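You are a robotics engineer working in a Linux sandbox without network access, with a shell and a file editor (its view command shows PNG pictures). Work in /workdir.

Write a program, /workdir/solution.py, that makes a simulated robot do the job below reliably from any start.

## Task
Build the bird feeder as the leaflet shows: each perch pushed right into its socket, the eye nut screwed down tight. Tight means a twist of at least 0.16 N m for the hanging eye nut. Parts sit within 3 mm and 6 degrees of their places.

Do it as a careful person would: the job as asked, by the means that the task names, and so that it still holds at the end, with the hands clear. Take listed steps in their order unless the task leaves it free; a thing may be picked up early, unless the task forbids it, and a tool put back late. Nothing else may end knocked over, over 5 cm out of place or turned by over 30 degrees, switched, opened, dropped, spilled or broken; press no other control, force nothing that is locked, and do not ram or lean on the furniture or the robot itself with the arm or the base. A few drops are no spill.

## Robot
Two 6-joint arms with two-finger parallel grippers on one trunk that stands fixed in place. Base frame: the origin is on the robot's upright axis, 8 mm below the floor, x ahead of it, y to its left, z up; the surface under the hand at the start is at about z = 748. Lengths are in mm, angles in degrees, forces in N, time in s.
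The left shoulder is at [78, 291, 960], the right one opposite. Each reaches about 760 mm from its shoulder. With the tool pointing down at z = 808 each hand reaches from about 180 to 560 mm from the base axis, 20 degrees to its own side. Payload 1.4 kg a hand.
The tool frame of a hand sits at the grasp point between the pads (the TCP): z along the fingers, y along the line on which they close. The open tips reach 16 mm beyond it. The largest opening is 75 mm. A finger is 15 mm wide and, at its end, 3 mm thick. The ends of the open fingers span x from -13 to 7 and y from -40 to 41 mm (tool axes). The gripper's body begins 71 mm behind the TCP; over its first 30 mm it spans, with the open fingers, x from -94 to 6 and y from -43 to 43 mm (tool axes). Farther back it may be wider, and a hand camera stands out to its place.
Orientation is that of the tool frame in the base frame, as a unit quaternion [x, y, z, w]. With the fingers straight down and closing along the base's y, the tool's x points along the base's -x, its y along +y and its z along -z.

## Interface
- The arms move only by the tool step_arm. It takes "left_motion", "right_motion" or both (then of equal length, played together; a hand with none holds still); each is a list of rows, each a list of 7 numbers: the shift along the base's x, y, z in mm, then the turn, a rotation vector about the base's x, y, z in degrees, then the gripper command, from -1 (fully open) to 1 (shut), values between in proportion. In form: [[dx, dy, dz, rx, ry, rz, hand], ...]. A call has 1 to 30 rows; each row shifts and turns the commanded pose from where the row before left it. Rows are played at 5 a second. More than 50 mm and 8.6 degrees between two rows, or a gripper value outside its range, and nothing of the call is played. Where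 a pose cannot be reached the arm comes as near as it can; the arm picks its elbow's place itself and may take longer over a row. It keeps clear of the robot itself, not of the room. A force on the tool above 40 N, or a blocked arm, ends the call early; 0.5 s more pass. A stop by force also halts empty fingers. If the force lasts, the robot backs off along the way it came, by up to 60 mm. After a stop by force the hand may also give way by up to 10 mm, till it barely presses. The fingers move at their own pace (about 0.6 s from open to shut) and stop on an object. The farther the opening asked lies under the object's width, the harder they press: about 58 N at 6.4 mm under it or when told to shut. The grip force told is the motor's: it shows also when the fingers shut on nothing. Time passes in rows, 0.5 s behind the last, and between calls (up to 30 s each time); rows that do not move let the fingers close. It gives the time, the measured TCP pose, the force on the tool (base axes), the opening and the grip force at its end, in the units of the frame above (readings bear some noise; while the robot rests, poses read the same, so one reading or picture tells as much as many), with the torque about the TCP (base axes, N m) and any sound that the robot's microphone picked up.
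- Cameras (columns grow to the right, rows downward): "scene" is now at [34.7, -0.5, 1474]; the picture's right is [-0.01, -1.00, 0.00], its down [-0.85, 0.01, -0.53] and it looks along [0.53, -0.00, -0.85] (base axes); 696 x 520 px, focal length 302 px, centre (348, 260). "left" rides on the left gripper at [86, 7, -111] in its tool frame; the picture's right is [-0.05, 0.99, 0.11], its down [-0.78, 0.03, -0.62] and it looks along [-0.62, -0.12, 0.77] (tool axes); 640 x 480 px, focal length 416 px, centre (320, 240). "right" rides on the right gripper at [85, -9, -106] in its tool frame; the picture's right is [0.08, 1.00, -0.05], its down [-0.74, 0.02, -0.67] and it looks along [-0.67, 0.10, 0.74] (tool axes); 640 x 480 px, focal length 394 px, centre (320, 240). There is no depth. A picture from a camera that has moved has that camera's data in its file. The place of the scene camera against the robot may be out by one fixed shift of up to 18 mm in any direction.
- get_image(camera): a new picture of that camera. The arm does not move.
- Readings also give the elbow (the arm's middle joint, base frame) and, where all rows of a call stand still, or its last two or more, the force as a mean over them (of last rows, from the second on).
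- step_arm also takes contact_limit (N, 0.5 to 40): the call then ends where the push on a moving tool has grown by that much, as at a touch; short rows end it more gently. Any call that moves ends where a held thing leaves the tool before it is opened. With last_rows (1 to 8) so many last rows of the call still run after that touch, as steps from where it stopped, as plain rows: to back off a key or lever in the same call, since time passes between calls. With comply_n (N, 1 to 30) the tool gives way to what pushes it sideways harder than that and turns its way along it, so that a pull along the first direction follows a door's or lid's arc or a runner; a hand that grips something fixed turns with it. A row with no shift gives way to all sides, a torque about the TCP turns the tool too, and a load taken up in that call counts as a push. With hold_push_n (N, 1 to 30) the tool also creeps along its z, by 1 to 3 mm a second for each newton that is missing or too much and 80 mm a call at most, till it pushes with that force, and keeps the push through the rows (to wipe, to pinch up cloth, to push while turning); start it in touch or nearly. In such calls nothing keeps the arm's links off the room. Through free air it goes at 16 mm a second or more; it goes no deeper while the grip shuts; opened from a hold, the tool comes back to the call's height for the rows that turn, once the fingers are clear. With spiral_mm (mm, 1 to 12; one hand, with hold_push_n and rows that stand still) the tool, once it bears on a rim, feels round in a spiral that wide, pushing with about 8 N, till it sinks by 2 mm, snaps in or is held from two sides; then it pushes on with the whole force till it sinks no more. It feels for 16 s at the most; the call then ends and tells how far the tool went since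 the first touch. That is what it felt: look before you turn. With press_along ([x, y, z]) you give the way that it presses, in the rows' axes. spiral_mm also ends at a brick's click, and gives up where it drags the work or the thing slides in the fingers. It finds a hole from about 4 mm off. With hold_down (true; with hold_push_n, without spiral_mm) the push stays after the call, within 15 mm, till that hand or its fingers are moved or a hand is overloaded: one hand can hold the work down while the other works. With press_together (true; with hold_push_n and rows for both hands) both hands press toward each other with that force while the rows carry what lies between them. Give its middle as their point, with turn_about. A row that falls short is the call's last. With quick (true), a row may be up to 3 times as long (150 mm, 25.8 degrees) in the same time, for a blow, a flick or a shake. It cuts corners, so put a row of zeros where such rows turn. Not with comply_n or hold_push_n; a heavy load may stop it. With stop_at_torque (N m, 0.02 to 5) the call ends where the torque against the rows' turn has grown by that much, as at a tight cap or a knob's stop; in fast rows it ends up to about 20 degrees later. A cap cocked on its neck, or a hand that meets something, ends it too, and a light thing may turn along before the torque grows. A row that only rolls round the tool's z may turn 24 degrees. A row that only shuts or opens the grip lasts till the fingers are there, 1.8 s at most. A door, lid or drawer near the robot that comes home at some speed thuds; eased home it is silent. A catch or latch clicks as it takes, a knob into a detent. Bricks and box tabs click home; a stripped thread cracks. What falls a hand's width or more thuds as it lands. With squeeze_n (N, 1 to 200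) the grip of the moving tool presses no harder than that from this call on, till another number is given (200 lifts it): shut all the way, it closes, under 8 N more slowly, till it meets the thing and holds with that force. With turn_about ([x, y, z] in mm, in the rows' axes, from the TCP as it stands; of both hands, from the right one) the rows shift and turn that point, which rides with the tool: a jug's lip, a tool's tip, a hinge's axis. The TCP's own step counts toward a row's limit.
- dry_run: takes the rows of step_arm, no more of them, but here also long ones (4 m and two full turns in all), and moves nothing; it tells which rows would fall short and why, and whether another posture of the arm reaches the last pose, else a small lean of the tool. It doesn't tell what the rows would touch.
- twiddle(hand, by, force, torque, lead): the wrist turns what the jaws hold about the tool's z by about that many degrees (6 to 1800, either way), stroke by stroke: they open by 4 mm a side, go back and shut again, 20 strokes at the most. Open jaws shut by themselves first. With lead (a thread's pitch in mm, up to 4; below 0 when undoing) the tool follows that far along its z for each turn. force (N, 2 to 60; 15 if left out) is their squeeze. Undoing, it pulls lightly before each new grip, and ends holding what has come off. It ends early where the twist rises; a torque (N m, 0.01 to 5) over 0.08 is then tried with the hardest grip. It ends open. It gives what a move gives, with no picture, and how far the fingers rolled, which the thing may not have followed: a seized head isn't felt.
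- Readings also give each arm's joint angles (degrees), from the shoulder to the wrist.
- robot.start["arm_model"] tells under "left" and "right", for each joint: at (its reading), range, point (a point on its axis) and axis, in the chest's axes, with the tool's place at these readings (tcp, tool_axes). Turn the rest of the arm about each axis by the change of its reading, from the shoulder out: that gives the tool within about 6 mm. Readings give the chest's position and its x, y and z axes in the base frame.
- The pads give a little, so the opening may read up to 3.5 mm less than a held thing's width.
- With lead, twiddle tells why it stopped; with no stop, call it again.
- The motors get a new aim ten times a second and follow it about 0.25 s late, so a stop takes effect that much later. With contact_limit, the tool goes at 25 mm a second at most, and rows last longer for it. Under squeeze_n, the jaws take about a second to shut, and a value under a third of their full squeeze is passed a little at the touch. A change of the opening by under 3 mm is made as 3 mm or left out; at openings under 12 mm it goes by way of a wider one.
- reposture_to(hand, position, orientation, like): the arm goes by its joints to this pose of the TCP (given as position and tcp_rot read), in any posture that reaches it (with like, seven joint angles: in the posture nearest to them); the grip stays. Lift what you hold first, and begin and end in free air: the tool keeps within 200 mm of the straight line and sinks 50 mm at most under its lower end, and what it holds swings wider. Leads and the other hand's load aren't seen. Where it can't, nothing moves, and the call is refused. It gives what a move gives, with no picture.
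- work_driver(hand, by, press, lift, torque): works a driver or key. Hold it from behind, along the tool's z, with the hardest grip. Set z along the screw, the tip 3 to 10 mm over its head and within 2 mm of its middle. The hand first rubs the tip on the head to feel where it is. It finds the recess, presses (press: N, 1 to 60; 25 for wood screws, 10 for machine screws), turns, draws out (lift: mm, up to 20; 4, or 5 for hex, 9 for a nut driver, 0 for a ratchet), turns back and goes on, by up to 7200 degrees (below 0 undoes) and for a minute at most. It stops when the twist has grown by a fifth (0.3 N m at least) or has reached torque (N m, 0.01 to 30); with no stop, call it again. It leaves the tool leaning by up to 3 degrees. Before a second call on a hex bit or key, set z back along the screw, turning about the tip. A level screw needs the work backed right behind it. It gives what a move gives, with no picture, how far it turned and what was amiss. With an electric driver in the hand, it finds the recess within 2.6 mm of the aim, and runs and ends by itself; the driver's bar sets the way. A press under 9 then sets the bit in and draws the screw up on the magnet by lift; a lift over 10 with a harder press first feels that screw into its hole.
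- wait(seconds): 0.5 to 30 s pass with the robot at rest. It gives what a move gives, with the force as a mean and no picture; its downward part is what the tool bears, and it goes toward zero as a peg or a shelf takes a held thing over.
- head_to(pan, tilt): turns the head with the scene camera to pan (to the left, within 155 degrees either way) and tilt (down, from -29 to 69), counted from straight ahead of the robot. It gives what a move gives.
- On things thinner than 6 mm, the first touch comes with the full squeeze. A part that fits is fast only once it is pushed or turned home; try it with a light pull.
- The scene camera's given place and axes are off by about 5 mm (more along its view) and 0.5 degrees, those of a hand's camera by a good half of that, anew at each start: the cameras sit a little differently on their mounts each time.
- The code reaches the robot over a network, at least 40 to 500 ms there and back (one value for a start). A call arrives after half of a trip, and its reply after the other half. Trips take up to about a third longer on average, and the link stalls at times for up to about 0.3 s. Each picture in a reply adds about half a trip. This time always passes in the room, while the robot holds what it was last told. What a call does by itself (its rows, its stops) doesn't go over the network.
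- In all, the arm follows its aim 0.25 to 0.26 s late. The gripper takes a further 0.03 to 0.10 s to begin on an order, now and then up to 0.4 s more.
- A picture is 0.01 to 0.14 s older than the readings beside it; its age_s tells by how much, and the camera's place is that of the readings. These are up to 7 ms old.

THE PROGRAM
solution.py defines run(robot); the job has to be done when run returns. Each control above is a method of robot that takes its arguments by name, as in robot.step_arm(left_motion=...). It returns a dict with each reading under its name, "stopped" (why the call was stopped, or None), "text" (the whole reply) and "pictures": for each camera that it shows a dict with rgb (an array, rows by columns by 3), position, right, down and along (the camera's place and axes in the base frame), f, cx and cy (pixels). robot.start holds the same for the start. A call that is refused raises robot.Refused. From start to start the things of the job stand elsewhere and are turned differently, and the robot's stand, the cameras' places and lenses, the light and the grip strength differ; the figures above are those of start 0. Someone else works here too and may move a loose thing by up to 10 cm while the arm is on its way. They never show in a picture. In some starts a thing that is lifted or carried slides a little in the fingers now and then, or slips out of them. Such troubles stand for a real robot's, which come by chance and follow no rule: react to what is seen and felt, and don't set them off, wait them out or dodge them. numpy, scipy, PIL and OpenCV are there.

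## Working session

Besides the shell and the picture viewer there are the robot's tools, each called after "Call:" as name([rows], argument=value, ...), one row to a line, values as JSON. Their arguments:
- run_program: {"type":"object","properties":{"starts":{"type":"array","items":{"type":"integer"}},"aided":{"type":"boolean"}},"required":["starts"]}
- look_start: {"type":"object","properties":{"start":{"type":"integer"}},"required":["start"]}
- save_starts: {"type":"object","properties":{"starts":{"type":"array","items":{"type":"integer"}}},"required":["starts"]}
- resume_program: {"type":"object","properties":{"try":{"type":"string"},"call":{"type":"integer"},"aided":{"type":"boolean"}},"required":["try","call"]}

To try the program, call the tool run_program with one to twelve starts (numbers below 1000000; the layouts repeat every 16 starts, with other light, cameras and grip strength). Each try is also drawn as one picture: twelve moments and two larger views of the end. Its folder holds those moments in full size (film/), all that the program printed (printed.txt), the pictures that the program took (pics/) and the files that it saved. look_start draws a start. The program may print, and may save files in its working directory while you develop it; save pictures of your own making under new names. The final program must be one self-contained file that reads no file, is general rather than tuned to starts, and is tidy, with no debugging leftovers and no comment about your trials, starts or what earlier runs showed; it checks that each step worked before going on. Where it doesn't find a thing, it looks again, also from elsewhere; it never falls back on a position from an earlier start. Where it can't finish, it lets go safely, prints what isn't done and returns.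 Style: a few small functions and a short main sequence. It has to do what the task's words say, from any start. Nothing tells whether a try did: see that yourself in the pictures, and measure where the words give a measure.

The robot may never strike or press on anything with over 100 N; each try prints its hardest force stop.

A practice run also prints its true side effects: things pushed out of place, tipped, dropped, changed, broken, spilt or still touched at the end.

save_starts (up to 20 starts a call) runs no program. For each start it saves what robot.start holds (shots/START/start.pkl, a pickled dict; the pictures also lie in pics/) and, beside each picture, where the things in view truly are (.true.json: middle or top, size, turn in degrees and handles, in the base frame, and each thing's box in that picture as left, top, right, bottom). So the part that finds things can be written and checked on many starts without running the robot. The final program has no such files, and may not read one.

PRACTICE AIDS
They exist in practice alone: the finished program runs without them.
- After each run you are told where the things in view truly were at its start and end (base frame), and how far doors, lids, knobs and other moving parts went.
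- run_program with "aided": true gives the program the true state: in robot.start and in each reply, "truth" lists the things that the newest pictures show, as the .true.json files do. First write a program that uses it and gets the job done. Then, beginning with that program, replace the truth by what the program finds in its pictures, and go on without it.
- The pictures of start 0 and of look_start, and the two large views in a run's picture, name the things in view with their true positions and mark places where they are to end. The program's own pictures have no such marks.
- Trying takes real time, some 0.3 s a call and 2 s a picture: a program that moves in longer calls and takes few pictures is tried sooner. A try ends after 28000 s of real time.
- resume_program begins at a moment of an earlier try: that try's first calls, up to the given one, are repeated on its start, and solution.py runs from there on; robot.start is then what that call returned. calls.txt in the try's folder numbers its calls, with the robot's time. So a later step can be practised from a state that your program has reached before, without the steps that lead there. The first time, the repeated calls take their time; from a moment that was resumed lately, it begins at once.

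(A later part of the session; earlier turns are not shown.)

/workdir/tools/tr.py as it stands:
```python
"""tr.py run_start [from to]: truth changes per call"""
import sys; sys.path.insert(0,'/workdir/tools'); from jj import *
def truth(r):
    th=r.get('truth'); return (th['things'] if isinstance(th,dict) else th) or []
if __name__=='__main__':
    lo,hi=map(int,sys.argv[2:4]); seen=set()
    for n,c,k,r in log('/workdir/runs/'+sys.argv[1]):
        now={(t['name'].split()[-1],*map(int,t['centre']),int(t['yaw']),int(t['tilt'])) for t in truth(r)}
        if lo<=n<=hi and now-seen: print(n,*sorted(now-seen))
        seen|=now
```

```bash
cd /workdir && cat src/j_perch.py src/z_main.py
```

```text
# ---------------------------------------------------------------- the perches

PERCH_SEAT, PERCH_TRAVEL = 63.7, 19.3
HOLD_DOWN, FIRM_PUSH = 12, 12
RING_PLAY, IN_SOCKET = (0.5, 0.5, 0.2, 0.5, 0.5, 2.5), (7, 0.6, 0.6, 0, 2.5, 2.5)
DROOP = pose(-1.3 * Z, -3.5 * Y)
MOUTH_GUARD = Solid([(0, SOCKET_MOUTH + 5), (11, SOCKET_MOUTH), (11, SOCKET_MOUTH + 5)], SHAPES["ring"][2].frame).cloud(4)


def in_socket(world, ring, short=0):
    """The pose of a perch that points at the ring pose from its -x side and is so far short of its seat."""
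    return ring @ pose(np.array([-PERCH_SEAT - short, 0, SOCKET_HEIGHT]) * world.scale)


def socket_stages(world, ring):
    return [raised(in_socket(world, ring, 40), 20), in_socket(world, ring, 30), in_socket(world, ring)]


def best_hold(world, arm, ring, points):
    """Score and grip for holding a ring pose away from its -x side, but so that the camera still sees that side."""
    grips = building_grips(world, "ring")[1]
    grips = grips[abs(azimuth(grips[:, :3, 2])) < 145]
    scores = ease(world, arm, placing_poses([ring], grips), points, WIDE_OPEN)
    best = (np.minimum(scores, 6) * (100 - abs(abs(azimuth(grips[:, :3, 2])) - 132)) + scores).argmax()
    return scores[best], grips[best]


def plan_perch(world, ring, points):
    """Score, pushing arm, its wanted grips, the other's hold and all obstacles, for the -x socket of a ring pose."""
    plans = [(0, None, None, None, None)]
    for arm in world.arms:
        score, hold = best_hold(world, world.other(arm), ring, points)
        if score > 0:
            crowd = np.vstack([points, body_cloud(world.other(arm), [ring @ hold]),
                               apply(ring, np.vstack([CLOUDS["ring"], MOUTH_GUARD]) * world.scale)])
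            grips, worth = wanted_grips(world, arm, "perch", socket_stages(world, ring), crowd)
            plans.append((min(score, worth.max(initial=0)), arm, {arm: (grips, worth)}, hold, crowd))
    return max(plans, key=lambda plan: plan[0])


def line_ease(world, line, points):
    """How easily all four perches can be pushed in if they lie along this line."""
    score = 99
    for seat, side in zip(*grid((SEATS[2], SEATS[4]), (0, 180))):
        if score > 0:
            score = min(score, plan_perch(world, on_rod(world, seat) @ spin(Z, line + side - world.line), points)[0])
    return score


def choose_line(world):
    """Settles along which line the perches will lie, and makes room for the hands if there is none."""
    lines = np.arange(0, 180, 10)
    for attempt in range(8):
        scores = np.array([line_ease(world, line, scenery(world, *world.loose("cone"))) for line in lines])
        world.line = lines[(scores * (4 + (np.roll(scores, 1) > 0) + (np.roll(scores, -1) > 0))).argmax()]
        note("LINE", world.line, scores.round().astype(int))
        if scores.max() > 2 / (1 + attempt) and plan_strokes(world, origin(on_rod(world, SEATS[-1])))[0] > 4:
            return
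        make_room(world)
    raise Trouble("there is no room for the perches")


def make_room(world):
    """Drags the base to where both arms reach it, or else shifts the part that is nearest to it."""
    base = world.stack[0]
    here, shifts = origin(base.pose()) * (1, 1, 0), box(np.arange(-100, 101, 10), np.arange(-100, 101, 10), [0])
    gaps = cKDTree(scenery(world, *world.stack)[:, :2]).query(np.linspace(here + 0 * shifts, here + shifts, 6)[..., :2])[0]
    ranges = np.max([norm((here + shifts - origin(arm.mount))[:, :2], axis=1) for arm in world.arms], 0)
    costs = np.maximum(ranges, 660) + 0.1 * norm(shifts, axis=1) + 9 * np.maximum(95 - gaps[1:].min(0), 0)
    costs += 9 * np.maximum(((here + shifts + Z) @ world.area.T).max(1), 0)
    if len(world.stack) == 1 and costs.min() < costs[len(costs) // 2] - 20:
        drag_base(world, shifts[costs.argmin()])
    else:
        nearest = min(world.loose(*set(KIT) - {"perch"}), key=lambda part: norm((part.cloud() - here)[:, :2], axis=1).min())
        relay(world, nearest, lambda place: norm((origin(place) - here)[:2]) / 20 - 12)


def drag_base(world, shift):
    base, grips = world.stack[0], building_grips(world, "base").reshape(-1, 4, 4)
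    goal = pose(shift) @ base.pose()
    wanted = {arm: (grips, taking_ease(world, arm, base, goal, grips)) for arm in world.arms}
    score, arm, grip = best_grip(world, base, base.pose(), wanted)
    if score <= 0:
        raise Trouble("the base cannot be taken")
    note("DRAG", shift, score, arm.name)
    grasp(world, arm, base, grip)
    tool = pose(shift) @ arm.pose()
    bear(world, {arm: 3 * unit(shift)}, 2)
    glide(world, arm, tool, pace=6)
    bear(world, {arm: 0}, 2)
    note("dragged", difference(goal, base.pose()))
    release(world, arm, pose(np.r_[origin(base.pose())[:2], world.level]))
    look(world, arm)


def claim(world, perch, mine, theirs):
    """High for a perch that is easy to take with my grips and hard to take with the other arm's."""
    own, other = (best_grip(world, perch, perch.pose(), wanted)[0] for wanted in (mine, theirs))
    return 3 * min(own, 3) + 0.2 * own - min(other, 5)


def ring_of(world, socket):
    return world.stack[2 if socket < 2 else 4]


def facing(world, socket):
    """The pose of a ring, turned so that this one of the four sockets lies on its -x side."""
    return ring_of(world, socket).pose() @ spin(Z, 180 * socket)


def shortfall(world, socket, perch):
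    """By how much a perch stands farther out of a socket than it should."""
    return -(inv(in_socket(world, facing(world, socket))) @ perch.pose())[0, 3]


def perches_in(world, socket):
    return [part for part in world.parts if part.parent is ring_of(world, socket) and shortfall(world, socket, part) > -PERCH_SEAT]


def offer_perch(world, socket, arm, wanted, crowd):
    """Brings a loose perch before a socket, sees from the side how it is held, and tells how it is turned."""
    holder = world.other(arm)
    perch = max(world.loose("perch"), key=lambda perch: claim(world, perch, wanted, {holder: wanted[arm]}))
    grip = fetch(world, perch, wanted)[1]
    stages = socket_stages(world, facing(world, socket))
    turn = best_turn(world, arm, stages, grip, crowd)
    attend(world, arm, origin(stages[-1]), placing_poses(stages, turn @ inv(perch.local())))
    perch.loosen((5, 0, 0, 0, 0, 0))
    watch(world, arm)
    before = in_socket(world, facing(world, socket), PERCH_TRAVEL + 12) @ turn
    check_room(world, arm, before, crowd, 3)
    glide(world, arm, carrying(arm, before), 8)
    perch.loosen((3, 0, 0, 0, 0, 0))
    watch(world, arm)
    return turn


def retake_perch(world, socket, arm, wanted, perch):
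    """Takes hold of a perch that sticks in its socket, and tells how it is turned."""
    score, _, grip = best_grip(world, perch, perch.pose(), wanted)
    if score <= 0:
        raise Trouble("a perch cannot be taken again")
    grasp(world, arm, perch, grip)
    local = inv(in_socket(world, facing(world, socket))) @ perch.pose()
    return max(TURNS["perch"], key=lambda turn: (turn * local).sum())


def push_home(world, socket, arm, turn):
    """Slides the perch down its socket and pushes it firmly home, shaking it so that it doesn't jam."""
    holder, way = world.other(arm), facing(world, socket)[:3, 0]
    bear(world, {arm: 2 * way, holder: -6 * Z - 3 * way}, 3)
    glide(world, arm, carrying(arm, in_socket(world, facing(world, socket)) @ turn), 4)
    note("slid", origin(inv(in_socket(world, facing(world, socket))) @ arm.load.pose()))
    for _ in range(3):
        bear(world, {arm: FIRM_PUSH * way, holder: -HOLD_DOWN * Z - FIRM_PUSH * way}, 20, arm)
        note("pushed", origin(inv(in_socket(world, facing(world, socket))) @ arm.load.pose()), norm(arm.force))
        bear(world, {arm: 0, holder: 0})
        note("relaxed", origin(inv(in_socket(world, facing(world, socket))) @ arm.load.pose()))
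        if shortfall(world, socket, arm.load) < 1:
            break


def measure_perch(world, socket, perch):
    """Looks from the side, with one hand and if in doubt the other, how deep a perch sits. Tells whether that showed."""
    ring, readings = ring_of(world, socket), []
    world.stack[0].scatter(2)
    ring.loosen(RING_PLAY)
    for arm in sorted(world.arms, key=lambda arm: origin(arm.mount) @ facing(world, socket)[:3, 0]):
        stand_by(world, arm, origin(perch.pose()), azimuth(perch.pose()[:3, 0]))
        view = world.view(arm)
        seek_stack(world, [view])
        perch.put(ring, in_socket(world, facing(world, socket)) @ DROOP, IN_SOCKET)
        before, share = world.belief.state(), fit_all(view, [perch])[perch] or 0
        note("PERCHED", shortfall(world, socket, perch), azimuth(ring.pose()[:3, 0]), share and agreement(view, perch, view.edges(perch)))
        if share > 0.7 and agreement(view, perch, view.edges(perch)) > 0.53 and shortfall(world, socket, perch) > -2.5:
            readings.append(shortfall(world, socket, perch))
            if readings[-1] < 1.5:
                return True
        world.belief.restore(before)
    perch.put(ring, in_socket(world, facing(world, socket), min(readings, default=0)) @ DROOP, (2, *IN_SOCKET[1:]))
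    return bool(readings)


def fit_perch(world, socket):
    """Pushes a perch into a socket while the other hand holds the ring against the push."""
    ring, begun = ring_of(world, socket), perches_in(world, socket)
    score, arm, wanted, hold, crowd = plan_perch(world, facing(world, socket), scenery(world, ring, *begun))
    if score <= 0:
        raise Trouble("there is no room to push a perch in")
    note("PERCH", socket, score, arm.name)
    turn = retake_perch(world, socket, arm, wanted, *begun) if begun else offer_perch(world, socket, arm, wanted, crowd)
    perch, holder = arm.load, world.other(arm)
    clasp(world, holder, ring, spin(Z, 180 * socket) @ hold, 40)
    world.stack[0].scatter(0.5)
    ring.loosen(RING_PLAY)
    watch(world, arm)
    if not begun:
        enter(world, arm, lambda: in_socket(world, facing(world, socket), PERCH_TRAVEL - 1) @ turn,
              turn[0, :3] * PERCH_HALF * world.scale, facing(world, socket)[:3, 0])
    push_home(world, socket, arm, turn)
    release(world, arm, in_socket(world, facing(world, socket)) @ DROOP, ring, IN_SOCKET)
    let_go(world, holder, "ring")
    if not measure_perch(world, socket, perch) and not begun:
        raise Trouble("a perch cannot be made out and has to be felt for")
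    if shortfall(world, socket, perch) > 1.5 + 0.5 * world.retries:
        raise Trouble("a perch is not home")


def find_turn(world):
    """Sees from the perches how far the feeder has turned along with the nut."""
    base, perches = world.stack[0], [part for part in world.parts if part.kind == "perch"]
    for arm in world.arms:
        stand_by(world, arm, origin(world.stack[3].pose()), world.line)
    views = [world.view(arm) for arm in world.arms]
    seek(views, [base, world.stack[-2]], base.scatter, (1, 8))
    place, before = base.pose(), world.belief.state()

    def trial(turn):
        world.belief.restore(before)
        base.put(world.table, place @ spin(Z, turn), (0.7, 0.7, 0.5, 0.1, 0.1, 8))
        return sum((share or 0) ** 3 for view in views for share in fit_all(view, perches).values())

    if trial(0) < 2.5 and trial(max(range(-90, 90, 18), key=trial)) < 1:
        raise Trouble("the perches cannot be made out")
    note("TURN", azimuth(world.stack[2].pose()[:3, 0]))


def check_perch(world, socket):
    """Pushes a perch in again if it has worked loose."""
    for perch in perches_in(world, socket):
        if not measure_perch(world, socket, perch):
            raise Trouble("the perch cannot be made out")
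        if shortfall(world, socket, perch) < 2.4:
            return
    fit_perch(world, socket)


def true_up(world):
    """Turns the upper ring until its perches lie over the lower ones."""
    lower, upper = world.stack[2], world.stack[4]
    for _ in range(4):
        error = wrap(azimuth(lower.pose()[:3, 0]) - azimuth(upper.pose()[:3, 0]), 180)
        note("TRUE UP", error)
        if abs(error) < 2 + world.retries:
            return
        grips = building_grips(world, "ring").reshape(-1, 4, 4)
        score, arm, grip = best_grip(world, upper, upper.pose(), {arm: (grips, 12) for arm in world.arms})
        if score <= 0:
            break
        make_way(world, world.other(arm), body_cloud(arm, placing_poses([upper.pose()], grip)))
        clasp(world, arm, upper, grip, 25)
        glide(world, arm, upper.pose() @ spin(Z, error) @ inv(upper.pose()) @ arm.pose())
        upper.put(world.stack[0], upper.pose() @ spin(Z, error), (0.6, 0.6, 0.5, 0.2, 0.2, 3))
        lower.loosen((0, 0, 0, 0, 0, 2))
        let_go(world, arm, "ring")
        look(world, arm)
    raise Trouble("the perches are not in one line")


# ---------------------------------------------------------------- the job

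def put_aside(world, arm):
    """Puts the load down at a free place, if possible just as it was picked up."""
    part, turns = arm.load, TURNS[arm.load.kind]
    grips = {arm: (turns @ inv(part.local()), np.r_[12, [3] * len(turns[1:])])}
    for height in (0, 6, 12, 20):
        plans = [(*best_grip(world, part, raised(place, height + 4), grips), place) for place in free_places(world, part, 150)]
        score, _, grip, place = max(plans, key=lambda plan: plan[0], default=[0] * 4)
        if score > 0:
            note("ASIDE", part.kind, score, height, origin(place))
            goal = raised(place, height) @ grip @ part.local()
            return set_down(world, arm, goal, goal[2, 3] - place[2, 3])
    raise Trouble(f"there is no place for the {part.kind}")


def free_hands(world):
    """Takes both hands off the feeder. A load that has slipped out is missing, or else has fallen down the rod."""
    bear(world, {arm: 0 for arm in world.arms})
    for arm in sorted(world.arms, key=lambda arm: not arm.load):
        part, arm.lag = arm.load, Lag()
        if part in world.stack:
            release(world, arm, pose(np.r_[origin(part.pose())[:2], world.level]))
        elif part and arm.opening > 3:
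            lift(world, arm)
        elif part:
            arm.load, seat = None, on_rod(world, SEATS[len(world.stack)])
            if norm((origin(part.pose()) - origin(seat))[:2]) > 25 or part.kind == "perch":
                world.lose(part)
            part.put(world.stack[0], pose(origin(seat), azimuth(part.pose()[:3, 0]) * Z), ON_ROD)
        if not arm.load and not arm.grip:
            set_jaws(world, arm, min(arm.opening + 30, WIDE_OPEN))
            glide(world, arm, backed(arm.pose(), 70))


def recover(world):
    """Finds again whatever has gone astray, and empties both hands."""
    free_hands(world)
    survey(world, False)
    for arm in world.arms:
        if arm.load:
            put_aside(world, arm)


def insist(world, step, *arguments):
    """Does one step of the job, and starts it afresh after any mishap. Gives the last mishap if it never worked."""
    for world.retries in range(6):
        try:
            if world.retries:
                recover(world)
            step(world, *arguments)
            return None
        except Exception as error:
            note("TROUBLE", error if isinstance(error, Trouble) else __import__("traceback").format_exc())
            mishap = error
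    return mishap


def withdraw(world):
    """Puts down whatever is still held and parks both hands."""
    if not all(arm.grip for arm in world.arms):
        free_hands(world)
    for arm in world.arms:
        if arm.load:
            put_aside(world, arm)
        hover(world, arm)


STEPS = [
    ("finding the parts", survey, True),
    ("mapping the table", map_room),
    ("making room round the base", choose_line),
    ("cone", stack, "cone"),
    ("lower ring", stack, "ring"),
    ("first perch", fit_perch, 0),
    ("second perch", fit_perch, 1),
    ("lower tube", stack, "tube"),
    ("upper ring", stack, "ring"),
    ("third perch", fit_perch, 2),
    ("fourth perch", fit_perch, 3),
    ("lining up the perches", true_up),
    ("upper tube", stack, "tube"),
    ("lid", stack, "lid"),
    ("roof", stack, "roof"),
    ("eye nut", stack, "nut"),
    ("tightening the nut", screw_down),
    ("finding the perches again", find_turn),
    *[(f"checking perch {socket + 1}", check_perch, socket) for socket in range(4)],
]


def run(robot):
    world = World(robot)
    for done, (name, step, *arguments) in enumerate(STEPS):
        note("STEP", name)
        mishap = insist(world, step, *arguments)
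        if mishap:
            print(f"Gave up at {name}: {mishap}. Not done:", ", ".join(rest[0] for rest in STEPS[done:]))
            break
        trace_step(world, name)
    else:
        print("The feeder is built.")
    for _ in range(3):
        with suppress(Trouble, robot.Refused):
            return withdraw(world)
```

```bash
cd /workdir && cat src/c_belief.py src/d_arm.py src/g_motion.py
```

```text
# ---------------------------------------------------------------- the estimate

class Belief:
    """Mean and covariance of everything that is uncertain."""

    def __init__(self, size=158):
        self.mean, self.cov, self.used = np.zeros(size), np.zeros((size, size)), 0

    def add(self, spread):
        index = np.arange(self.used, self.used + len(spread))
        self.used += len(spread)
        self.fade(index, spread, 0)
        return index

    def fade(self, index, spread, keep):
        """Lets entries drift toward zero with the given spread; keep = 0 forgets them wholly."""
        self.mean[index] *= keep
        self.cov[index] *= keep
        self.cov[:, index] *= keep
        self.cov[index, index] += (1 - keep ** 2) * np.square(spread)

    def state(self):
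        return self.mean.copy(), self.cov.copy()

    def restore(self, state):
        self.mean, self.cov = (entries.copy() for entries in state)

    def gain(self, jacobian, information):
        spread = jacobian @ self.cov @ jacobian.T
        return self.cov @ jacobian.T @ inv(np.eye(len(spread)) + information @ spread)

    def tighten(self, jacobian, information):
        self.cov -= self.gain(jacobian, information) @ information @ jacobian @ self.cov
        self.cov = (self.cov + self.cov.T) / 2

    def observe(self, jacobian, misfit, noise):
        information = np.diag(1 / np.square(noise))
        self.mean = self.mean + self.gain(jacobian, information) @ information @ misfit
        self.tighten(jacobian, information)


class Frame:
    """An uncertain pose that rides on its parent frame."""

    def __init__(self, belief, parent, place, spread):
        self.belief, self.index = belief, belief.add(spread)
        self.put(parent, place, spread)

    def put(self, parent, place, spread):
        """Forgets what was known: the frame is now at about this place in the base frame."""
        self.parent, self.nominal = parent, inv(parent.pose()) @ place if parent else place
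        self.belief.fade(self.index, spread, 0)

    def loosen(self, spread):
        self.belief.cov[self.index, self.index] += np.square(spread)

    def local(self):
        return self.nominal @ pose(*self.belief.mean[self.index].reshape(2, 3))

    def pose(self):
        return self.parent.pose() @ self.local() if self.parent else self.local()

    def jacobian(self):
        """The frame's twist for each entry of the belief."""
        result = self.parent.jacobian() if self.parent else np.zeros((6, len(self.belief.mean)))
        result[:, self.index] = adjoint(self.pose())
        return result


class Part(Frame):
    def __init__(self, world, kind, place, spread):
        super().__init__(world.belief, world.table, place, spread)
        self.kind, self.world = kind, world

    def shape(self):
        """The transform from the nominal shape to the base frame."""
        return self.pose() @ np.diag([self.world.scale] * 3 + [1])

    def point(self, *local):
        return apply(self.shape(), np.array(local, float))

    def cloud(self):
        return apply(self.shape(), CLOUDS[self.kind])

    def scatter(self, shift, turn=0):
        """Adds the doubt that the part has shifted along the table and, if that shows, turned on it."""
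        up = np.outer(self.pose()[2, :3], self.pose()[2, :3])
        turn *= self.kind in ("ring", "perch") or up[2, 2] < 0.98
        self.belief.cov[np.ix_(self.index, self.index)] += block_diag(shift ** 2 * (np.eye(3) - up), turn ** 2 * up)

    def lay(self, place, doubt):
        """The part now lies at about this place: on the table or, for a perch, perhaps on its rest."""
        world, steady = self.world, abs(place[2, 2]) > 0.98 or self.kind == "nut"
        spread = [0.03] * 6 if steady else (1, 1, 1, 3, 3, 3 + 7 * (self.kind == "ring"))
        if self.kind == "perch":
            height, askew = REST_HEIGHT if place[2, 3] > world.level + 9 else 4, 1 + 4 * (world.retries in (2, 4))
            place = pose(np.r_[place[:2, 3], world.level + height * world.scale], azimuth(place[:3, 0]) * Z)
            spread = (10, 0, 0.7 * askew, 0, askew, 0)
        self.put(world.table, place, spread)
        self.scatter(doubt, 2 * doubt)


# ---------------------------------------------------------------- the arms

JOINT_AXES = np.array([Z, Y, Y, Y, X, Z])
JOINT_SHIFTS = np.array([(0, 0, 0), (20, 0, 0), (0, 0, 264), (-60, 0, 245), (0, 0, 74), (0, 0, 0)])
JOINT_LIMITS = np.array([(-140, -85, 18, -88, -88, -118), (140, 118, 170, 88, 88, 118)])
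WRIST_TO_TCP = pose((44, 0, 166.4))
MASSES = [(1, (0, 0, 132), 1.3), (2, (-30, 0, 122), 1.0), (3, (0, 0, 37), 0.4), (5, (4, 0, 66), 1.0)]
BACKLASH = np.array([0.12, 0, 0, 0, 0.06, 0.02])
JOINT_PLAY = (0.06, 0.05, 0.06, 0.1, 0.1, 0.1)
STIFFNESS = np.array([80, 80, 80, 10, 10, 10]) * RAD * 1000
WIDE_OPEN, TCP_ERROR = 75, 6


def link_frames(shoulder, joints):
    """The frames of the six links and of the tool."""
    frames = [shoulder]
    for i in range(6):
        frames.append(frames[-1] @ pose(JOINT_SHIFTS[i], np.multiply.outer(joints[..., i], JOINT_AXES[i])))
    return frames[1:] + [frames[-1] @ WRIST_TO_TCP]


def joint_angles(shoulder, tools):
    """Joint angles for tool poses, and by how many mm each pose lies inside the arm's reach."""
    wrist = inv(shoulder) @ tools @ inv(WRIST_TO_TCP)
    pan = azimuth(origin(wrist))
    planar = spin(Z, -pan) @ wrist
    pitch, roll = azimuth(planar[..., [2, 0], 2]), azimuth(planar[..., 1, [1, 0]])
    yaw = -np.arcsin(planar[..., 1, 2].clip(-1, 1)) / RAD
    out = planar[..., 0, 3] - 20 - 74 * np.sin(pitch * RAD)
    up = planar[..., 2, 3] - 74 * np.cos(pitch * RAD)
    upper, fore, span = 264, np.hypot(60, 245), np.hypot(out, up)
    bend = np.arccos(np.clip((span ** 2 - upper ** 2 - fore ** 2) / (2 * upper * fore), -1, 1))
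    lift = (np.arctan2(out, up) - np.arctan2(fore * np.sin(bend), upper + fore * np.cos(bend))) / RAD
    elbow = (bend + np.arctan2(60, 245)) / RAD
    return np.stack([pan, lift, elbow, wrap(pitch - lift - elbow), yaw, roll], -1), upper + fore - span


def gravity_torques(joints):
    frames = link_frames(np.eye(4), joints)
    torques = np.zeros(np.shape(joints))
    for link, centre, mass in MASSES:
        for i in range(1, min(link, 4) + 1):
            lever = apply(frames[link], np.array(centre)) - origin(frames[i])
            torques[..., i] += (np.cross(lever, -0.0098 * mass * Z) * (frames[i][..., :3, :3] @ JOINT_AXES[i])).sum(-1)
    return torques


def levers(frames, point):
    """How fast each joint moves the point, in mm a radian."""
    return np.stack([np.cross(frame[..., :3, :3] @ axis, point - origin(frame))
                     for frame, axis in zip(frames, JOINT_AXES)], -2)


def yielding(joints, force):
    """By how much the joints' commands must lead for the tool to exert this force."""
    frames = link_frames(np.eye(4), joints)
    return (levers(frames, origin(frames[-1])) * force[..., None, :]).sum(-1) / STIFFNESS


class Lag(Belief):
    """Learns how far the soft joints stay behind their commands, from weight and from friction."""
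    LOCAL = np.array([0.03, 0.1, 0.1, 0.2, 0.1, 0.06])
    SCATTER = np.array([0.3, 0.4, 0.6, 0.7, 0.5, 0.5])

    def __init__(self):
        super().__init__(25)
        self.local = self.add(self.LOCAL)
        self.add([0, 0.04, 0.03, 0.2, 0.2, 0] + [0.06] * 6 + [0, 0.015, 0, 0, 0, 0])
        self.mean[12:24] = [0.22, 0.2, 0.2, 0.35, 0.35, 0.3] + [0, 0.06, 0.04, 0, 0, 0]
        self.weight = self.add([0])

    def carry(self, weight):
        self.fade(self.weight, [0.2 * weight], 0)
        self.mean[self.weight] = weight

    def slopes(self, joints, sides):
        torques = gravity_torques(joints)
        terms = np.broadcast_arrays(1, torques, sides, sides * abs(torques))
        return np.concatenate([term[..., None] * np.eye(6) for term in terms] + [yielding(joints, Z)[..., None]], -1)

    def predict(self, joints, sides):
        """The lag at these angles for joints that slide upward (side 1) or downward (-1)."""
        return self.slopes(joints, sides) @ self.mean

    def learn(self, joints, sides, lag, noise):
        self.observe(self.slopes(joints, sides), (lag - self.predict(joints, sides)).clip(-1, 1), noise * self.SCATTER)


def camera_pose(picture):
    axes = Rotation.from_matrix(np.transpose([picture[key] for key in ("right", "down", "along")]))
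    return pose(picture["position"], axes.as_rotvec() / RAD)


class Arm:
    """One arm: what it reads, what it was told, and where its links truly are."""
    kind = "hand"

    def __init__(self, belief, name, start):
        self.belief, self.name, self.load, self.posture = belief, name, None, None
        self.mount = pose((60, 300 if name == "left" else -300, 960))
        self.shoulder = Frame(belief, None, self.mount, (25, 25, 25, 0.5, 0.9, 0.3))
        self.offsets = belief.add((0.5, 0.7, 0.7, 2.5, 2.5, 2.5))
        self.sag = belief.add((0, 0.03, 0.03, 0.25, 0.3, 0))
        belief.mean[self.sag] = (0, 0.05, 0.03, 0.3, 0.5, 0)
        self.play = belief.add(JOINT_PLAY)
        self.aim, self.aimless = self.reading(start), False
        self.joints, self.slack, self.lag = joint_angles(self.mount, self.aim)[0], np.zeros(6), Lag()
        self.command, self.force, self.grip, self.opening = self.joints, np.zeros(3), WIDE_OPEN, WIDE_OPEN
        self.camera_mount = inv(self.aim) @ camera_pose(start["pictures"][name])
        self.camera = Frame(belief, self, self.pose() @ self.camera_mount, (2.5, 2.5, 3.5, 0.3, 0.3, 0.3))
        belief.tighten((inv(adjoint(self.pose())) @ self.jacobian())[:3], np.eye(3) / TCP_ERROR ** 2)

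    def reading(self, reply):
        return quaternion_pose(reply[self.name + "_position"], reply[self.name + "_tcp_rot"])

    def follow(self, tool):
        """Takes in a new reading of the tool's pose."""
        joints = joint_angles(self.mount, tool)[0]
        slack = np.clip(self.slack - (joints - self.joints), -BACKLASH, BACKLASH)
        self.belief.cov[self.play, self.play] += np.square(0.6 * (slack - self.slack))
        self.belief.fade(self.play, JOINT_PLAY, np.exp(-norm(joints - self.joints) / 25))
        self.lag.fade(self.lag.local, Lag.LOCAL, np.exp(-norm(joints - self.joints) / 150))
        self.joints, self.slack = joints, slack

    def errors(self, joints):
        mean = self.belief.mean
        return mean[self.offsets] + mean[self.sag] * gravity_torques(joints) + mean[self.play] + self.slack

    def links(self, joints):
        return link_frames(self.shoulder.pose(), joints + self.errors(joints))

    def pose(self):
        return self.links(self.joints)[-1]

    shape = pose

    def jacobian(self):
        result = self.shoulder.jacobian()
        twists = np.array([adjoint(link)[:, 3:] @ axis for link, axis in zip(self.links(self.joints), JOINT_AXES)]).T
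        result[:, self.offsets] = result[:, self.play] = twists
        result[:, self.sag] = twists * gravity_torques(self.joints)
        return result

    def solve(self, tools):
        """The readings at which the tool truly has these poses, and the room to the arm's limits."""
        (joints, reach), (bare, bare_reach) = (joint_angles(shoulder, tools) for shoulder in (self.shoulder.pose(), self.mount))
        joints = joints - self.errors(joints - self.errors(joints))
        rooms = [np.minimum(angles - JOINT_LIMITS[0], JOINT_LIMITS[1] - angles).min(-1) for angles in (joints, bare)]
        return joints, np.min([rooms[0], reach, rooms[1] + 2, bare_reach], 0)

    def twist(self, reply):
        """The torque on the tool about the upright. The robot reckons it with the joints as read, not as they are."""
        read, true = (np.c_[levers(links, origin(links[-1])) / 1000, [link[:3, :3] @ axis for link, axis in zip(links, JOINT_AXES)]]
                      for links in (link_frames(self.mount, self.joints), self.links(self.joints)))
        return np.linalg.solve(true, read @ np.r_[reply[self.name + "_contact_force"], reply[self.name + "_torque"]])[5]

    def pieces(self, joints, opening):
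        """The convex pieces of arm and hand with their frames; the four finger pieces come first."""
        links = self.links(joints)
        tool = links[-1]
        jaws = [tool @ np.diag([1, side, 1, 1]) @ slide(Y, opening / 2) for side in (1, -1)]
        return ([(hull, jaw) for hull in FINGER for jaw in jaws] + [(hull, tool) for hull in PALM + [BOOM]]
                + [(LENS, tool @ self.camera_mount), (WRIST, links[3]), (FOREARM, links[2]), (UPPER_ARM, links[1])])


# ---------------------------------------------------------------- moving

def obstacles(world, arm, ignore=()):
    """Points on everything that an arm has to keep clear of."""
    other = world.other(arm)
    clouds = [part.cloud() for part in world.parts if part is not arm.load and part not in ignore]
    if other not in ignore:
        clouds += [apply(frame, hull.cloud) for hull, frame in other.pieces(other.joints, other.opening)]
    return np.vstack(clouds + [world.fixtures])


def clearance(world, arm, joints, points, opening=None, gripping=False):
    """The least distance of an arm from the points and the table, for each row of joint angles.

    For a grip the load is left out, and the fingertips need hardly any room over the table."""
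    pieces = arm.pieces(joints, arm.opening if opening is None else opening)
    if arm.load and not gripping:
        pieces.append((LOADS[arm.load.kind], pieces[4][1] @ arm.load.local()))
    heights = np.array([apply(frames, hull.corners)[..., 2].min(1) - world.level for hull, frames in pieces])
    heights[:2] *= 20 if gripping else 1
    outward = (spin(Z, -joints[:, 0]) @ link_frames(np.eye(4), joints)[4])[:, 0, 3]
    return np.min([*(hull.distance(frames, points) for hull, frames in pieces), *heights, outward - 70], 0)


def joint_line(start, goal, step=2.5):
    return np.linspace(start, goal, int(abs((goal - start) * (1, 1, 1, 0.6, 0.5, 0.4)).max() / step) + 2)


def find_path(world, arm, goal, margin=25):
    """Joint waypoints to the goal that keep a margin, as far as both ends allow it."""
    points, ends = obstacles(world, arm), np.array([arm.joints, goal])
    tight = np.minimum(clearance(world, arm, ends, points) - 3, margin)

    def free(start, end):
        line = joint_line(start, end)
        needed = np.minimum((tight + 0.8 * abs(line[:, None] - ends).max(2)).min(1), margin)
        return (clearance(world, arm, line, points) >= needed).all()

    if free(*ends):
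        return [arm.joints, goal]
    trees = [[[end]] for end in ends]
    for attempt in range(400):
        near, far = trees[attempt % 2], trees[1 - attempt % 2]
        route = near[world.rng.integers(len(near))] if attempt > 20 else near[0]
        lean = np.array([0, -12, 0, 0, 0, 0]) + world.rng.uniform(-0.05, 0.25, (8, 1)) * (far[0][0] - route[-1])
        steps = world.rng.uniform(0.3, 1.2) * (lean + world.rng.normal(size=(8, 6)) * (10, 12, 15, 15, 12, 12))
        vias = np.clip(route[-1] + steps, *JOINT_LIMITS)
        via = vias[clearance(world, arm, vias, points).argmax()]
        if free(route[-1], via):
            near.append(route + [via])
            for rest in sorted(far, key=lambda rest: norm(rest[-1] - via))[:2]:
                if free(via, rest[-1]):
                    path = near[-1] + rest[::-1]
                    for i in range(len(path) - 2, 0, -1):
                        if free(path[i - 1], path[i + 1]):
                            del path[i]
                    return path[::-1] if attempt % 2 else path
    return None


def rows_to(arm, commands):
    """step_arm rows through joint commands, and the aim they end at. They are rounded as the robot rounds them."""
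    rows, aim = [], arm.aim
    for goal in link_frames(arm.mount, commands)[-1]:
        step = difference(goal, aim)
        rows.append(np.r_[step[:3].round(1), step[3:].round(2), 1 - 2 * arm.grip / WIDE_OPEN].tolist())
        aim = nudged(aim, np.array(rows[-1][:6]))
    return rows, aim


def compose(commands, forces):
    """Rows and final aim for each arm that goes through joint commands while its force goes over to a given one."""
    lines, counts = {}, 1
    for arm, joints in commands.items():
        joints = np.vstack([arm.command, joints])
        pushes = np.linspace(arm.force, forces.get(arm, arm.force), len(joints))
        lines[arm] = np.clip(joints + yielding(joints, pushes), *JOINT_LIMITS)
        aims = link_frames(arm.mount, lines[arm])[-1]
        lengths = norm(difference(aims[1:], aims[:-1]).reshape(-1, 2, 3), axis=2)
        counts = np.maximum(counts, (lengths / (46, 8.1)).max(1).astype(int) + 1)
    return {arm: rows_to(arm, subdivided(line, counts)) for arm, line in lines.items()}


def play(world, commands, forces={}, **options):
    """Plays rows of joint commands, for one arm or for both."""
    motions = {}
    for arm, (rows, aim) in compose(commands, forces).items():
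        motions[arm.name + "_motion"] = rows
        arm.aim, arm.command, arm.force = aim, commands[arm][-1], forces.get(arm, arm.force) * np.ones(3)
    for first in range(0, len(rows), 30):
        reply = world.call("step_arm", **{key: rows[first:first + 30] for key, rows in motions.items()}, **options)
        if reply["stopped"] or "out of reach" in reply["text"]:
            note("STOPPED", reply["stopped"], [line for line in reply["text"].splitlines() if "out of reach" in line])
            for arm in world.arms:
                take_aim(world, arm, reply["stopped"])
            reason = reply["stopped"] or "out of reach"
            kind = Slip if "left the tool" in reason else Crowded if "other arm" in reason + reply["text"] else Trouble
            raise kind(f"a move ended early ({reason})")
    return reply


def take_aim(world, arm, stopped=False):
    """Makes the arm's aim known again by setting it to where the arm is, as a stop does roughly by itself."""
    joints, here = arm.joints, link_frames(arm.mount, arm.joints)[-1]
    position, turn = origin(here).round(1), Rotation.from_matrix(here[:3, :3]).as_quat().round(3)
    arm.aimless = True
    with suppress(world.robot.Refused):
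        world.call("reposture_to", hand=arm.name, position=position.tolist(), orientation=turn.tolist(), like=arm.posture)
        arm.aimless = False
    note("REFUSED" if arm.aimless else "aimed", arm.name)
    if stopped or not arm.aimless:
        arm.aim, arm.command, arm.force = quaternion_pose(position, turn), joints, np.zeros(3)


def bear(world, forces, rows=5, shaken=None):
    """Lets arms push, from where they are, with these forces, or with as much of them as the robot allows."""
    while True:
        commands = {arm: np.linspace(arm.command, arm.joints + arm.lag.predict(arm.joints, 0), rows + 1)[1:] for arm in forces}
        if shaken:
            commands[shaken] += tremor(rows)
        if max(norm(force) for force in forces.values()) < 2.5:
            return play(world, commands, forces)
        trial = world.robot.dry_run(**{arm.name + "_motion": plan[0] for arm, plan in compose(commands, forces).items()})
        if "short by" not in trial["text"]:
            with suppress(Crowded):
                return play(world, commands, forces)
        note("DRY", trial["text"][:60])
        forces = {arm: 0.8 * force for arm, force in forces.items()}


def set_jaws(world, arm, opening, **options):
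    arm.grip = opening
    play(world, {arm: np.tile(arm.command, (2, 1))}, **options)


def paced(arm, line, pace, turn):
    """Thins a dense line of joint angles out to rows of at most that shift and turn, which start and end gently."""
    tools = link_frames(arm.mount, line)[-1]
    steps = difference(tools[1:], tools[:-1])
    progress = np.r_[0, np.cumsum(np.maximum(norm(steps[:, :3], axis=1) / pace, norm(steps[:, 3:], axis=1) / turn))]
    count = int(progress[-1] + 2)
    speeds = np.minimum(np.minimum(np.arange(count), np.arange(count)[::-1]) + 1, 2)
    where = np.cumsum(speeds) / speeds.sum() * progress[-1]
    return np.transpose([np.interp(where, progress, angles) for angles in line.T])


def led(arm, legs):
    """Commands that lead the joints along legs of rows, ahead of them by their lag, and the last leg's sides."""
    starts = [arm.joints] + [leg[-1] for leg in legs]
    sides = [np.clip((leg[-1] - start) / 0.15, -1, 1) for leg, start in zip(legs, starts)]
    return np.vstack([leg + arm.lag.predict(leg, side) for leg, side in zip(legs, sides)]), sides[-1]


def move_freely(world, arm, commands, sides, noise):
    """Plays commands that should touch nothing, and learns from where the joints come to rest."""
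    play(world, {arm: commands})
    if arm.aimless:
        return take_aim(world, arm)
    miss = difference(*link_frames(arm.mount, np.array([arm.command - arm.lag.predict(arm.joints, sides), arm.joints]))[-1])
    if norm(miss[:3]) > 18 or norm(miss[3:]) > 4:
        note("LAG", miss)
        take_aim(world, arm)
        raise Trouble(f"the {arm.name} arm is held back")
    arm.lag.learn(arm.joints, sides, arm.command - arm.joints, noise)


def travel(world, arm, goal, polite=True):
    """Goes through free air to these joint angles. If polite, an idle arm that is in the way is parked first."""
    if abs(goal - goal.clip(*JOINT_LIMITS)).max() > 2:
        raise Trouble(f"a place is out of the {arm.name} arm's reach")
    path = find_path(world, arm, goal)
    if not path and polite and world.other(arm).grip:
        hover(world, world.other(arm), polite=False)
        path = find_path(world, arm, goal)
    path = path or find_path(world, arm, goal, 12)
    if not path:
        raise Trouble(f"there is no free way for the {arm.name} arm")
    move_freely(world, arm, *led(arm, [paced(arm, joint_line(*leg), 40, 7.5) for leg in zip(path, path[1:])]), 1)


def straight(arm, tool, pace):
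    """Legs of rows that take the tool straight to a true pose, at a pace in mm a row."""
    way = difference(tool, arm.pose())
    shares = np.linspace(0, 1, int(norm(way * (1, 1, 1, 3, 3, 3)) / 30) + 2)[1:, None]
    line = arm.solve(nudged(np.array([arm.pose()] * len(shares)), shares * way))[0]
    rows = paced(arm, np.vstack([arm.joints, line]), pace, 6)
    return np.array_split(rows, min(len(shares), len(rows)))


def glide(world, arm, tool, pace=12):
    """Goes straight to a tool pose, to within a few millimetres. An idle arm that proves to be in the way is parked."""
    if world.other(arm).grip:
        with suppress(Crowded):
            return play(world, {arm: led(arm, straight(arm, tool, pace))[0]})
        hover(world, world.other(arm), polite=False)
    return play(world, {arm: led(arm, straight(arm, tool, pace))[0]})


def tremor(count):
    """Offsets for so many rows that shake the joints loose from their friction, fading toward the end."""
    sizes = np.minimum(1.05 + 0.16 * np.arange(count), 2.5) * (-1) ** np.arange(count)
    return np.outer(np.r_[0, sizes[1:]][::-1], (0.25, 0.6, -0.45, 0.4, 0.4, 0.3))


def settle(world, arm, tool, tolerance=2, tries=5):
    """Goes straight and exactly to a tool pose, and tells by how much it is still off."""
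    if arm.solve(tool)[1] < -2:
        raise Trouble(f"a place is out of the {arm.name} arm's reach")
    for attempt in range(tries):
        line = straight(arm, tool, 8)
        goal = line[-1][-1]
        if norm(origin(tool) - origin(arm.pose())) > 10:
            approach, rest = led(arm, line)[0], np.tile(goal, (11, 1))
        else:
            approach, rest = np.zeros((0, 6)), np.vstack([np.linspace(arm.joints, goal, 5)] + [goal] * 9)
        move_freely(world, arm, np.vstack([approach, rest + arm.lag.predict(goal, 0) + tremor(len(rest))]), 0, 0.28)
        error = norm(origin(tool) - origin(arm.pose()))
        note("settle", difference(tool, arm.pose()))
        if error < tolerance * (1 + attempt / 3):
            break
    return error


def stir(world, arm, way, radius):
    """Shakes the tool round in a spiral across the way that it presses, so that its load finds a hole."""
    phase = np.linspace(0, 1, 30)
    offsets = spin(way, 900 * phase)[:, :3, :3] @ unit(np.cross(way, X + Z)) * radius * np.sin(np.pi * phase)[:, None]
    play(world, {arm: arm.command + arm.solve(pose(offsets) @ arm.pose())[0] - arm.joints + tremor(30)})


def hover(world, arm, outward=95, radius=220, polite=True):
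    """Takes a hand above everything on the table; by default off to its side, where it hides nothing."""
    heading = outward if arm.name == "left" else -outward
    tool = arm.mount @ spin(Z, heading) @ pose((radius, 0, 105)) @ aimed(0, 20)
    travel(world, arm, joint_angles(arm.mount, tool)[0], polite)


SIGHT = 24


def viewpoints(world, arm, target, points):
    """Free joint angles from which the hand's camera sees the target, with their distances and elevations."""
    heading, distance, elevation = grid(np.arange(-130, 131, 10), (190, 240, 300, 390), (5, 20, 35, 55))
    sight = spin(Y, -SIGHT)[:3, 2]
    tools = pose(target) @ aimed(heading, 90 - SIGHT - elevation) @ slide(sight, -distance) @ pose(-origin(arm.camera_mount))
    joints, room = arm.solve(tools)
    keep = room > 9
    if keep.any():
        keep[keep] = clearance(world, arm, joints[keep], points, WIDE_OPEN) > 25
    return joints[keep], distance[keep], elevation[keep]


def body_cloud(arm, tools):
    """Points on the arm for each of the tool poses."""
    pieces = arm.pieces(arm.solve(np.array(tools))[0], WIDE_OPEN)
    return thinned(np.vstack([apply(frames, hull.cloud).reshape(-1, 3) for hull, frames in pieces]), 20)


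def ease(world, arm, stages, points, opening):
    """How roomy each candidate is through all its stages (tool poses): above zero it can be done."""
    joints, room = zip(*(arm.solve(tools) for tools in stages))
    score = np.minimum(np.min(room, 0) - 3 + 0.4 * world.retries, 12)
    for stage in joints:
        good = score > 0
        if good.any():
            score[good] = np.minimum(score[good], clearance(world, arm, stage[good], points, opening, gripping=True))
    return score + 0.02 * np.minimum(np.min(room, 0), 40) * (score > 0)


def in_sight(eyes, target, points):
    """Which of the eyes see the target past all the points."""
    ranges = np.arange(45, 185, 5)
    gaps = cKDTree(points).query(target + unit(eyes - target)[:, None] * ranges[:, None], distance_upper_bound=20)[0]
    return (gaps > 3 + 0.08 * ranges).all(1)


def stand_by(world, arm, target, bearing, keep_out=np.zeros((0, 3))):
    """Takes an arm to where its camera sees the target across the bearing, and clear of the keep_out points."""
    points = np.vstack([obstacles(world, arm), keep_out])
    joints, distance, elevation = viewpoints(world, arm, target, points)
    if len(joints):
        eyes = origin(arm.links(joints)[-1] @ arm.camera_mount)
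        across = norm(np.cross(unit(eyes - target), spin(Z, bearing)[:3, 0]), axis=1)
        clear = in_sight(eyes, target, np.vstack([obstacles(world, arm, [world.other(arm)]), keep_out]))
        scores = across ** 2 / distance * (1 - abs(elevation - 15) / 80) * (0.1 + clear) * world.whims(len(eyes))
        for i in np.argsort(-scores)[:3]:
            if find_path(world, arm, joints[i]):
                note("stand by", azimuth(target - eyes[i]), distance[i], elevation[i], scores[i] * 200)
                return travel(world, arm, joints[i])
    hover(world, arm)


def make_way(world, arm, keep_out):
    """Parks an arm if it is near the keep_out points."""
    if min(hull.distance(frames, keep_out) for hull, frames in arm.pieces(arm.joints[None], arm.opening)) < 40:
        hover(world, arm)
```

```bash
cd /workdir && cat tmp/e12.py; ls runs | tail -30; grep -n -E "STROKE|twist|gap|TROUBLE|STOPPED|held" runs/045_start137/notes.txt | tail -90 | cut -c1-170
```

```text
import sys; sys.path.insert(0,'/workdir/tools'); from refit import *
from tr import truth
for d in sorted(glob.glob('/workdir/runs/045_*')):
    N=notes(d); T={}; cur={}; W=worlds(d); P=[n for n,_,_ in pictures(d)]
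    for n,c,k,r in log(d):
        for t in truth(r): cur[t['name']]=t
        if 'hanging eye nut' in cur and 'feeder base' in cur: T[n]=cur['hanging eye nut']['yaw'],cur['feeder base']['yaw']
    out=[]
    for n,t in N:
        if t.startswith('STROKE '):
            w=W(max(m for m in P if m<n)); first=[float(x) for x in [u for m,u in N if u.startswith('STROKES')][-1][9:].strip(' ]\n').split()]; first=first[1] if first[0]>first[2] else first[3]
            b,o=map(float,t.split()[1:]); out.append('%s%.0f/%.0f/%.0f'%('' if o<15 else '[%.1f]'%(o/w.scale),S.wrap(first-b-T[n-1][0],180),S.wrap(T[n][0]-T[n-1][0]),S.wrap(T[n][1]-T[n-1][1])))
    print(d[-3:],' '.join(out).replace('-0','0'))
042_start75
043_start112
043_start113
043_start114
043_start115
043_start116
043_start117
043_start118
043_start119
043_start120
043_start121
043_start122
043_start123
044_start113
044_start114
044_start120
044_start121
044_start123
045_start114
045_start121
045_start123
045_start125
045_start130
045_start132
045_start136
045_start137
045_start139
045_start140
045_start142
045_start143
46:[45 t119 w203] STROKES [-15.9   18.    12.42  72.  ]
393:[264 t635 w1051] STOPPED stopped in row 19 (left hand): the arm was blocked (arm near the other arm); the commanded pose is now the measured one []
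599:[408 t958 w1716] STOPPED stopped in row 16 (left hand): the arm was blocked (arm near the other arm); the commanded pose is now the measured one []
964:[640 t1512 w2876] STROKES [-18.03  18.    12.43  72.  ]
968:[645 t1523 w2887] gap 5.04
971:[648 t1536 w2903] STROKE 160.24 29.6
975:[654 t1542 w2940] gap 5.1
977:[656 t1552 w2954] STROKE 27.83 5.9
981:[662 t1560 w2995] gap 4.82
984:[665 t1573 w3015] STROKE 100.97 29.6
988:[671 t1581 w3059] gap 4.77
990:[673 t1592 w3075] STROKE 31.4 5.9
994:[679 t1598 w3113] gap 4.57
996:[681 t1608 w3129] STROKE 100.87 29.2
1000:[687 t1616 w3171] gap 4.39
1002:[689 t1626 w3186] STROKE 30.48 5.9
1006:[695 t1634 w3225] gap 4.13
1008:[697 t1643 w3239] STROKE 101.5 29.6
1009:[699 t1648 w3271] STOPPED stopped in row 13 (right hand): the held thing left the tool; the commanded pose is now the measured one []
1013:[704 t1652 w3290] gap 3.82
1015:[706 t1661 w3304] STROKE 70.7 5.9
1019:[712 t1667 w3337] gap 3.54
1023:[716 t1684 w3362] STROKE 101.18 29.6
1027:[722 t1693 w3404] gap 3.38
1029:[724 t1703 w3418] STROKE 30.28 5.9
1033:[730 t1710 w3450] gap 3.19
1036:[733 t1723 w3467] STROKE 100.59 29.2
1040:[739 t1732 w3505] gap 2.81
1043:[742 t1745 w3523] STROKE 100.62 29.6
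1044:[744 t1751 w3548] STOPPED stopped in row 17 (right hand): the held thing left the tool; the commanded pose is now the measured one []
1048:[749 t1754 w3563] gap 2.41
1050:[751 t1763 w3575] STROKE 87.07 5.9
1054:[757 t1768 w3599] gap 2.31
1057:[760 t1781 w3614] STROKE 100.88 29.2
1058:[762 t1786 w3636] STOPPED stopped in row 14 (right hand): the held thing left the tool; the commanded pose is now the measured one []
1062:[767 t1791 w3654] gap 1.9
1064:[769 t1799 w3665] STROKE 75.64 5.9
1068:[775 t1805 w3690] gap 1.71
1071:[778 t1818 w3708] STROKE 100.88 29.2
1072:[780 t1826 w3741] STOPPED stopped in row 19 (right hand): the held thing left the tool; the commanded pose is now the measured one []
1076:[785 t1829 w3755] gap 1.31
1079:[788 t1842 w3774] STROKE 100.83 29.2
1083:[794 t1851 w3811] gap 1.28
1086:[797 t1862 w3822] STROKE 34.93 5.5
1087:[800 t1866 w3841] twist 30.36 0.24 5.5 0.19 [ 3.2 -0.5 16. ]
1088:[801 t1867 w3848] twist 23.66 0.18 5.5 0.16 [ 0.8 -0.7 14.6]
1089:[802 t1869 w3855] twist 16.95 0.2 5.5 0.2 [-2.7 -1.9 17.1]
1090:[803 t1870 w3862] twist 10.24 0.16 5.5 0.2 [-4.6 -2.8 16.1]
1091:[804 t1872 w3870] twist 3.53 0.16 5.5 0.23 [-3.  -1.5 16.5]
1092:[805 t1873 w3877] twist -3.17 0.17 5.5 0.26 [-3.2 -1.4 15.2]
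1093:[806 t1875 w3884] twist -9.88 0.23 5.5 0.36 [-4.5 -2.1 15.3]
1094:[807 t1876 w3892] twist -16.59 0.24 5.5 0.38 [-3.4 -2.3 15.8]
1095:[808 t1878 w3898] twist -23.29 0.19 5.5 0.35 [-1.5 -1.2 16.4]
1096:[809 t1879 w3905] twist -30.0 0.32 5.5 0.5 [-2.3 -2.2 15. ]
1100:[813 t1882 w3920] gap 1.1
1103:[816 t1895 w3933] STROKE 97.65 29.6
1104:[819 t1898 w3948] twist 65.2 0.35 29.6 0.17 [-0.9 -1.6 14.4]
1105:[820 t1900 w3954] twist 58.4 0.43 29.6 0.27 [-0.4 -0.6 14.5]
1106:[821 t1901 w3960] twist 51.6 0.04 28.9 -0.08 [ 0.8 -0.2 14.9]
1107:[822 t1903 w3966] twist 44.8 -0.02 28.1 -0.12 [-0.9  0.1 14.8]
1111:[827 t1908 w3988] gap 1.49
1114:[830 t1918 w3999] STROKE 115.65 5.5
1115:[833 t1922 w4015] twist 51.56 0.24 5.5 0.1 [ 0.1 -1.  14.5]
1116:[834 t1923 w4022] twist 44.76 0.34 5.5 0.23 [ 2.5  0.3 15.3]
1117:[835 t1925 w4031] twist 37.97 0.43 5.5 0.34 [ 4.  -0.3 14.3]
1118:[836 t1926 w4038] twist 31.17 0.35 5.5 0.29 [ 0.3 -1.8 14.9]
1122:[840 t1930 w4053] gap 0.93
1152:[851 t1985 w4143] TROUBLE the perch cannot be made out
1172:[868 t2039 w4196] TROUBLE the perch cannot be made out
1192:[885 t2090 w4245] TROUBLE the perch cannot be made out
1212:[900 t2138 w4290] TROUBLE the perch cannot be made out
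1232:[915 t2184 w4333] TROUBLE the perch cannot be made out
1252:[932 t2232 w4376] TROUBLE the perch cannot be made out
```

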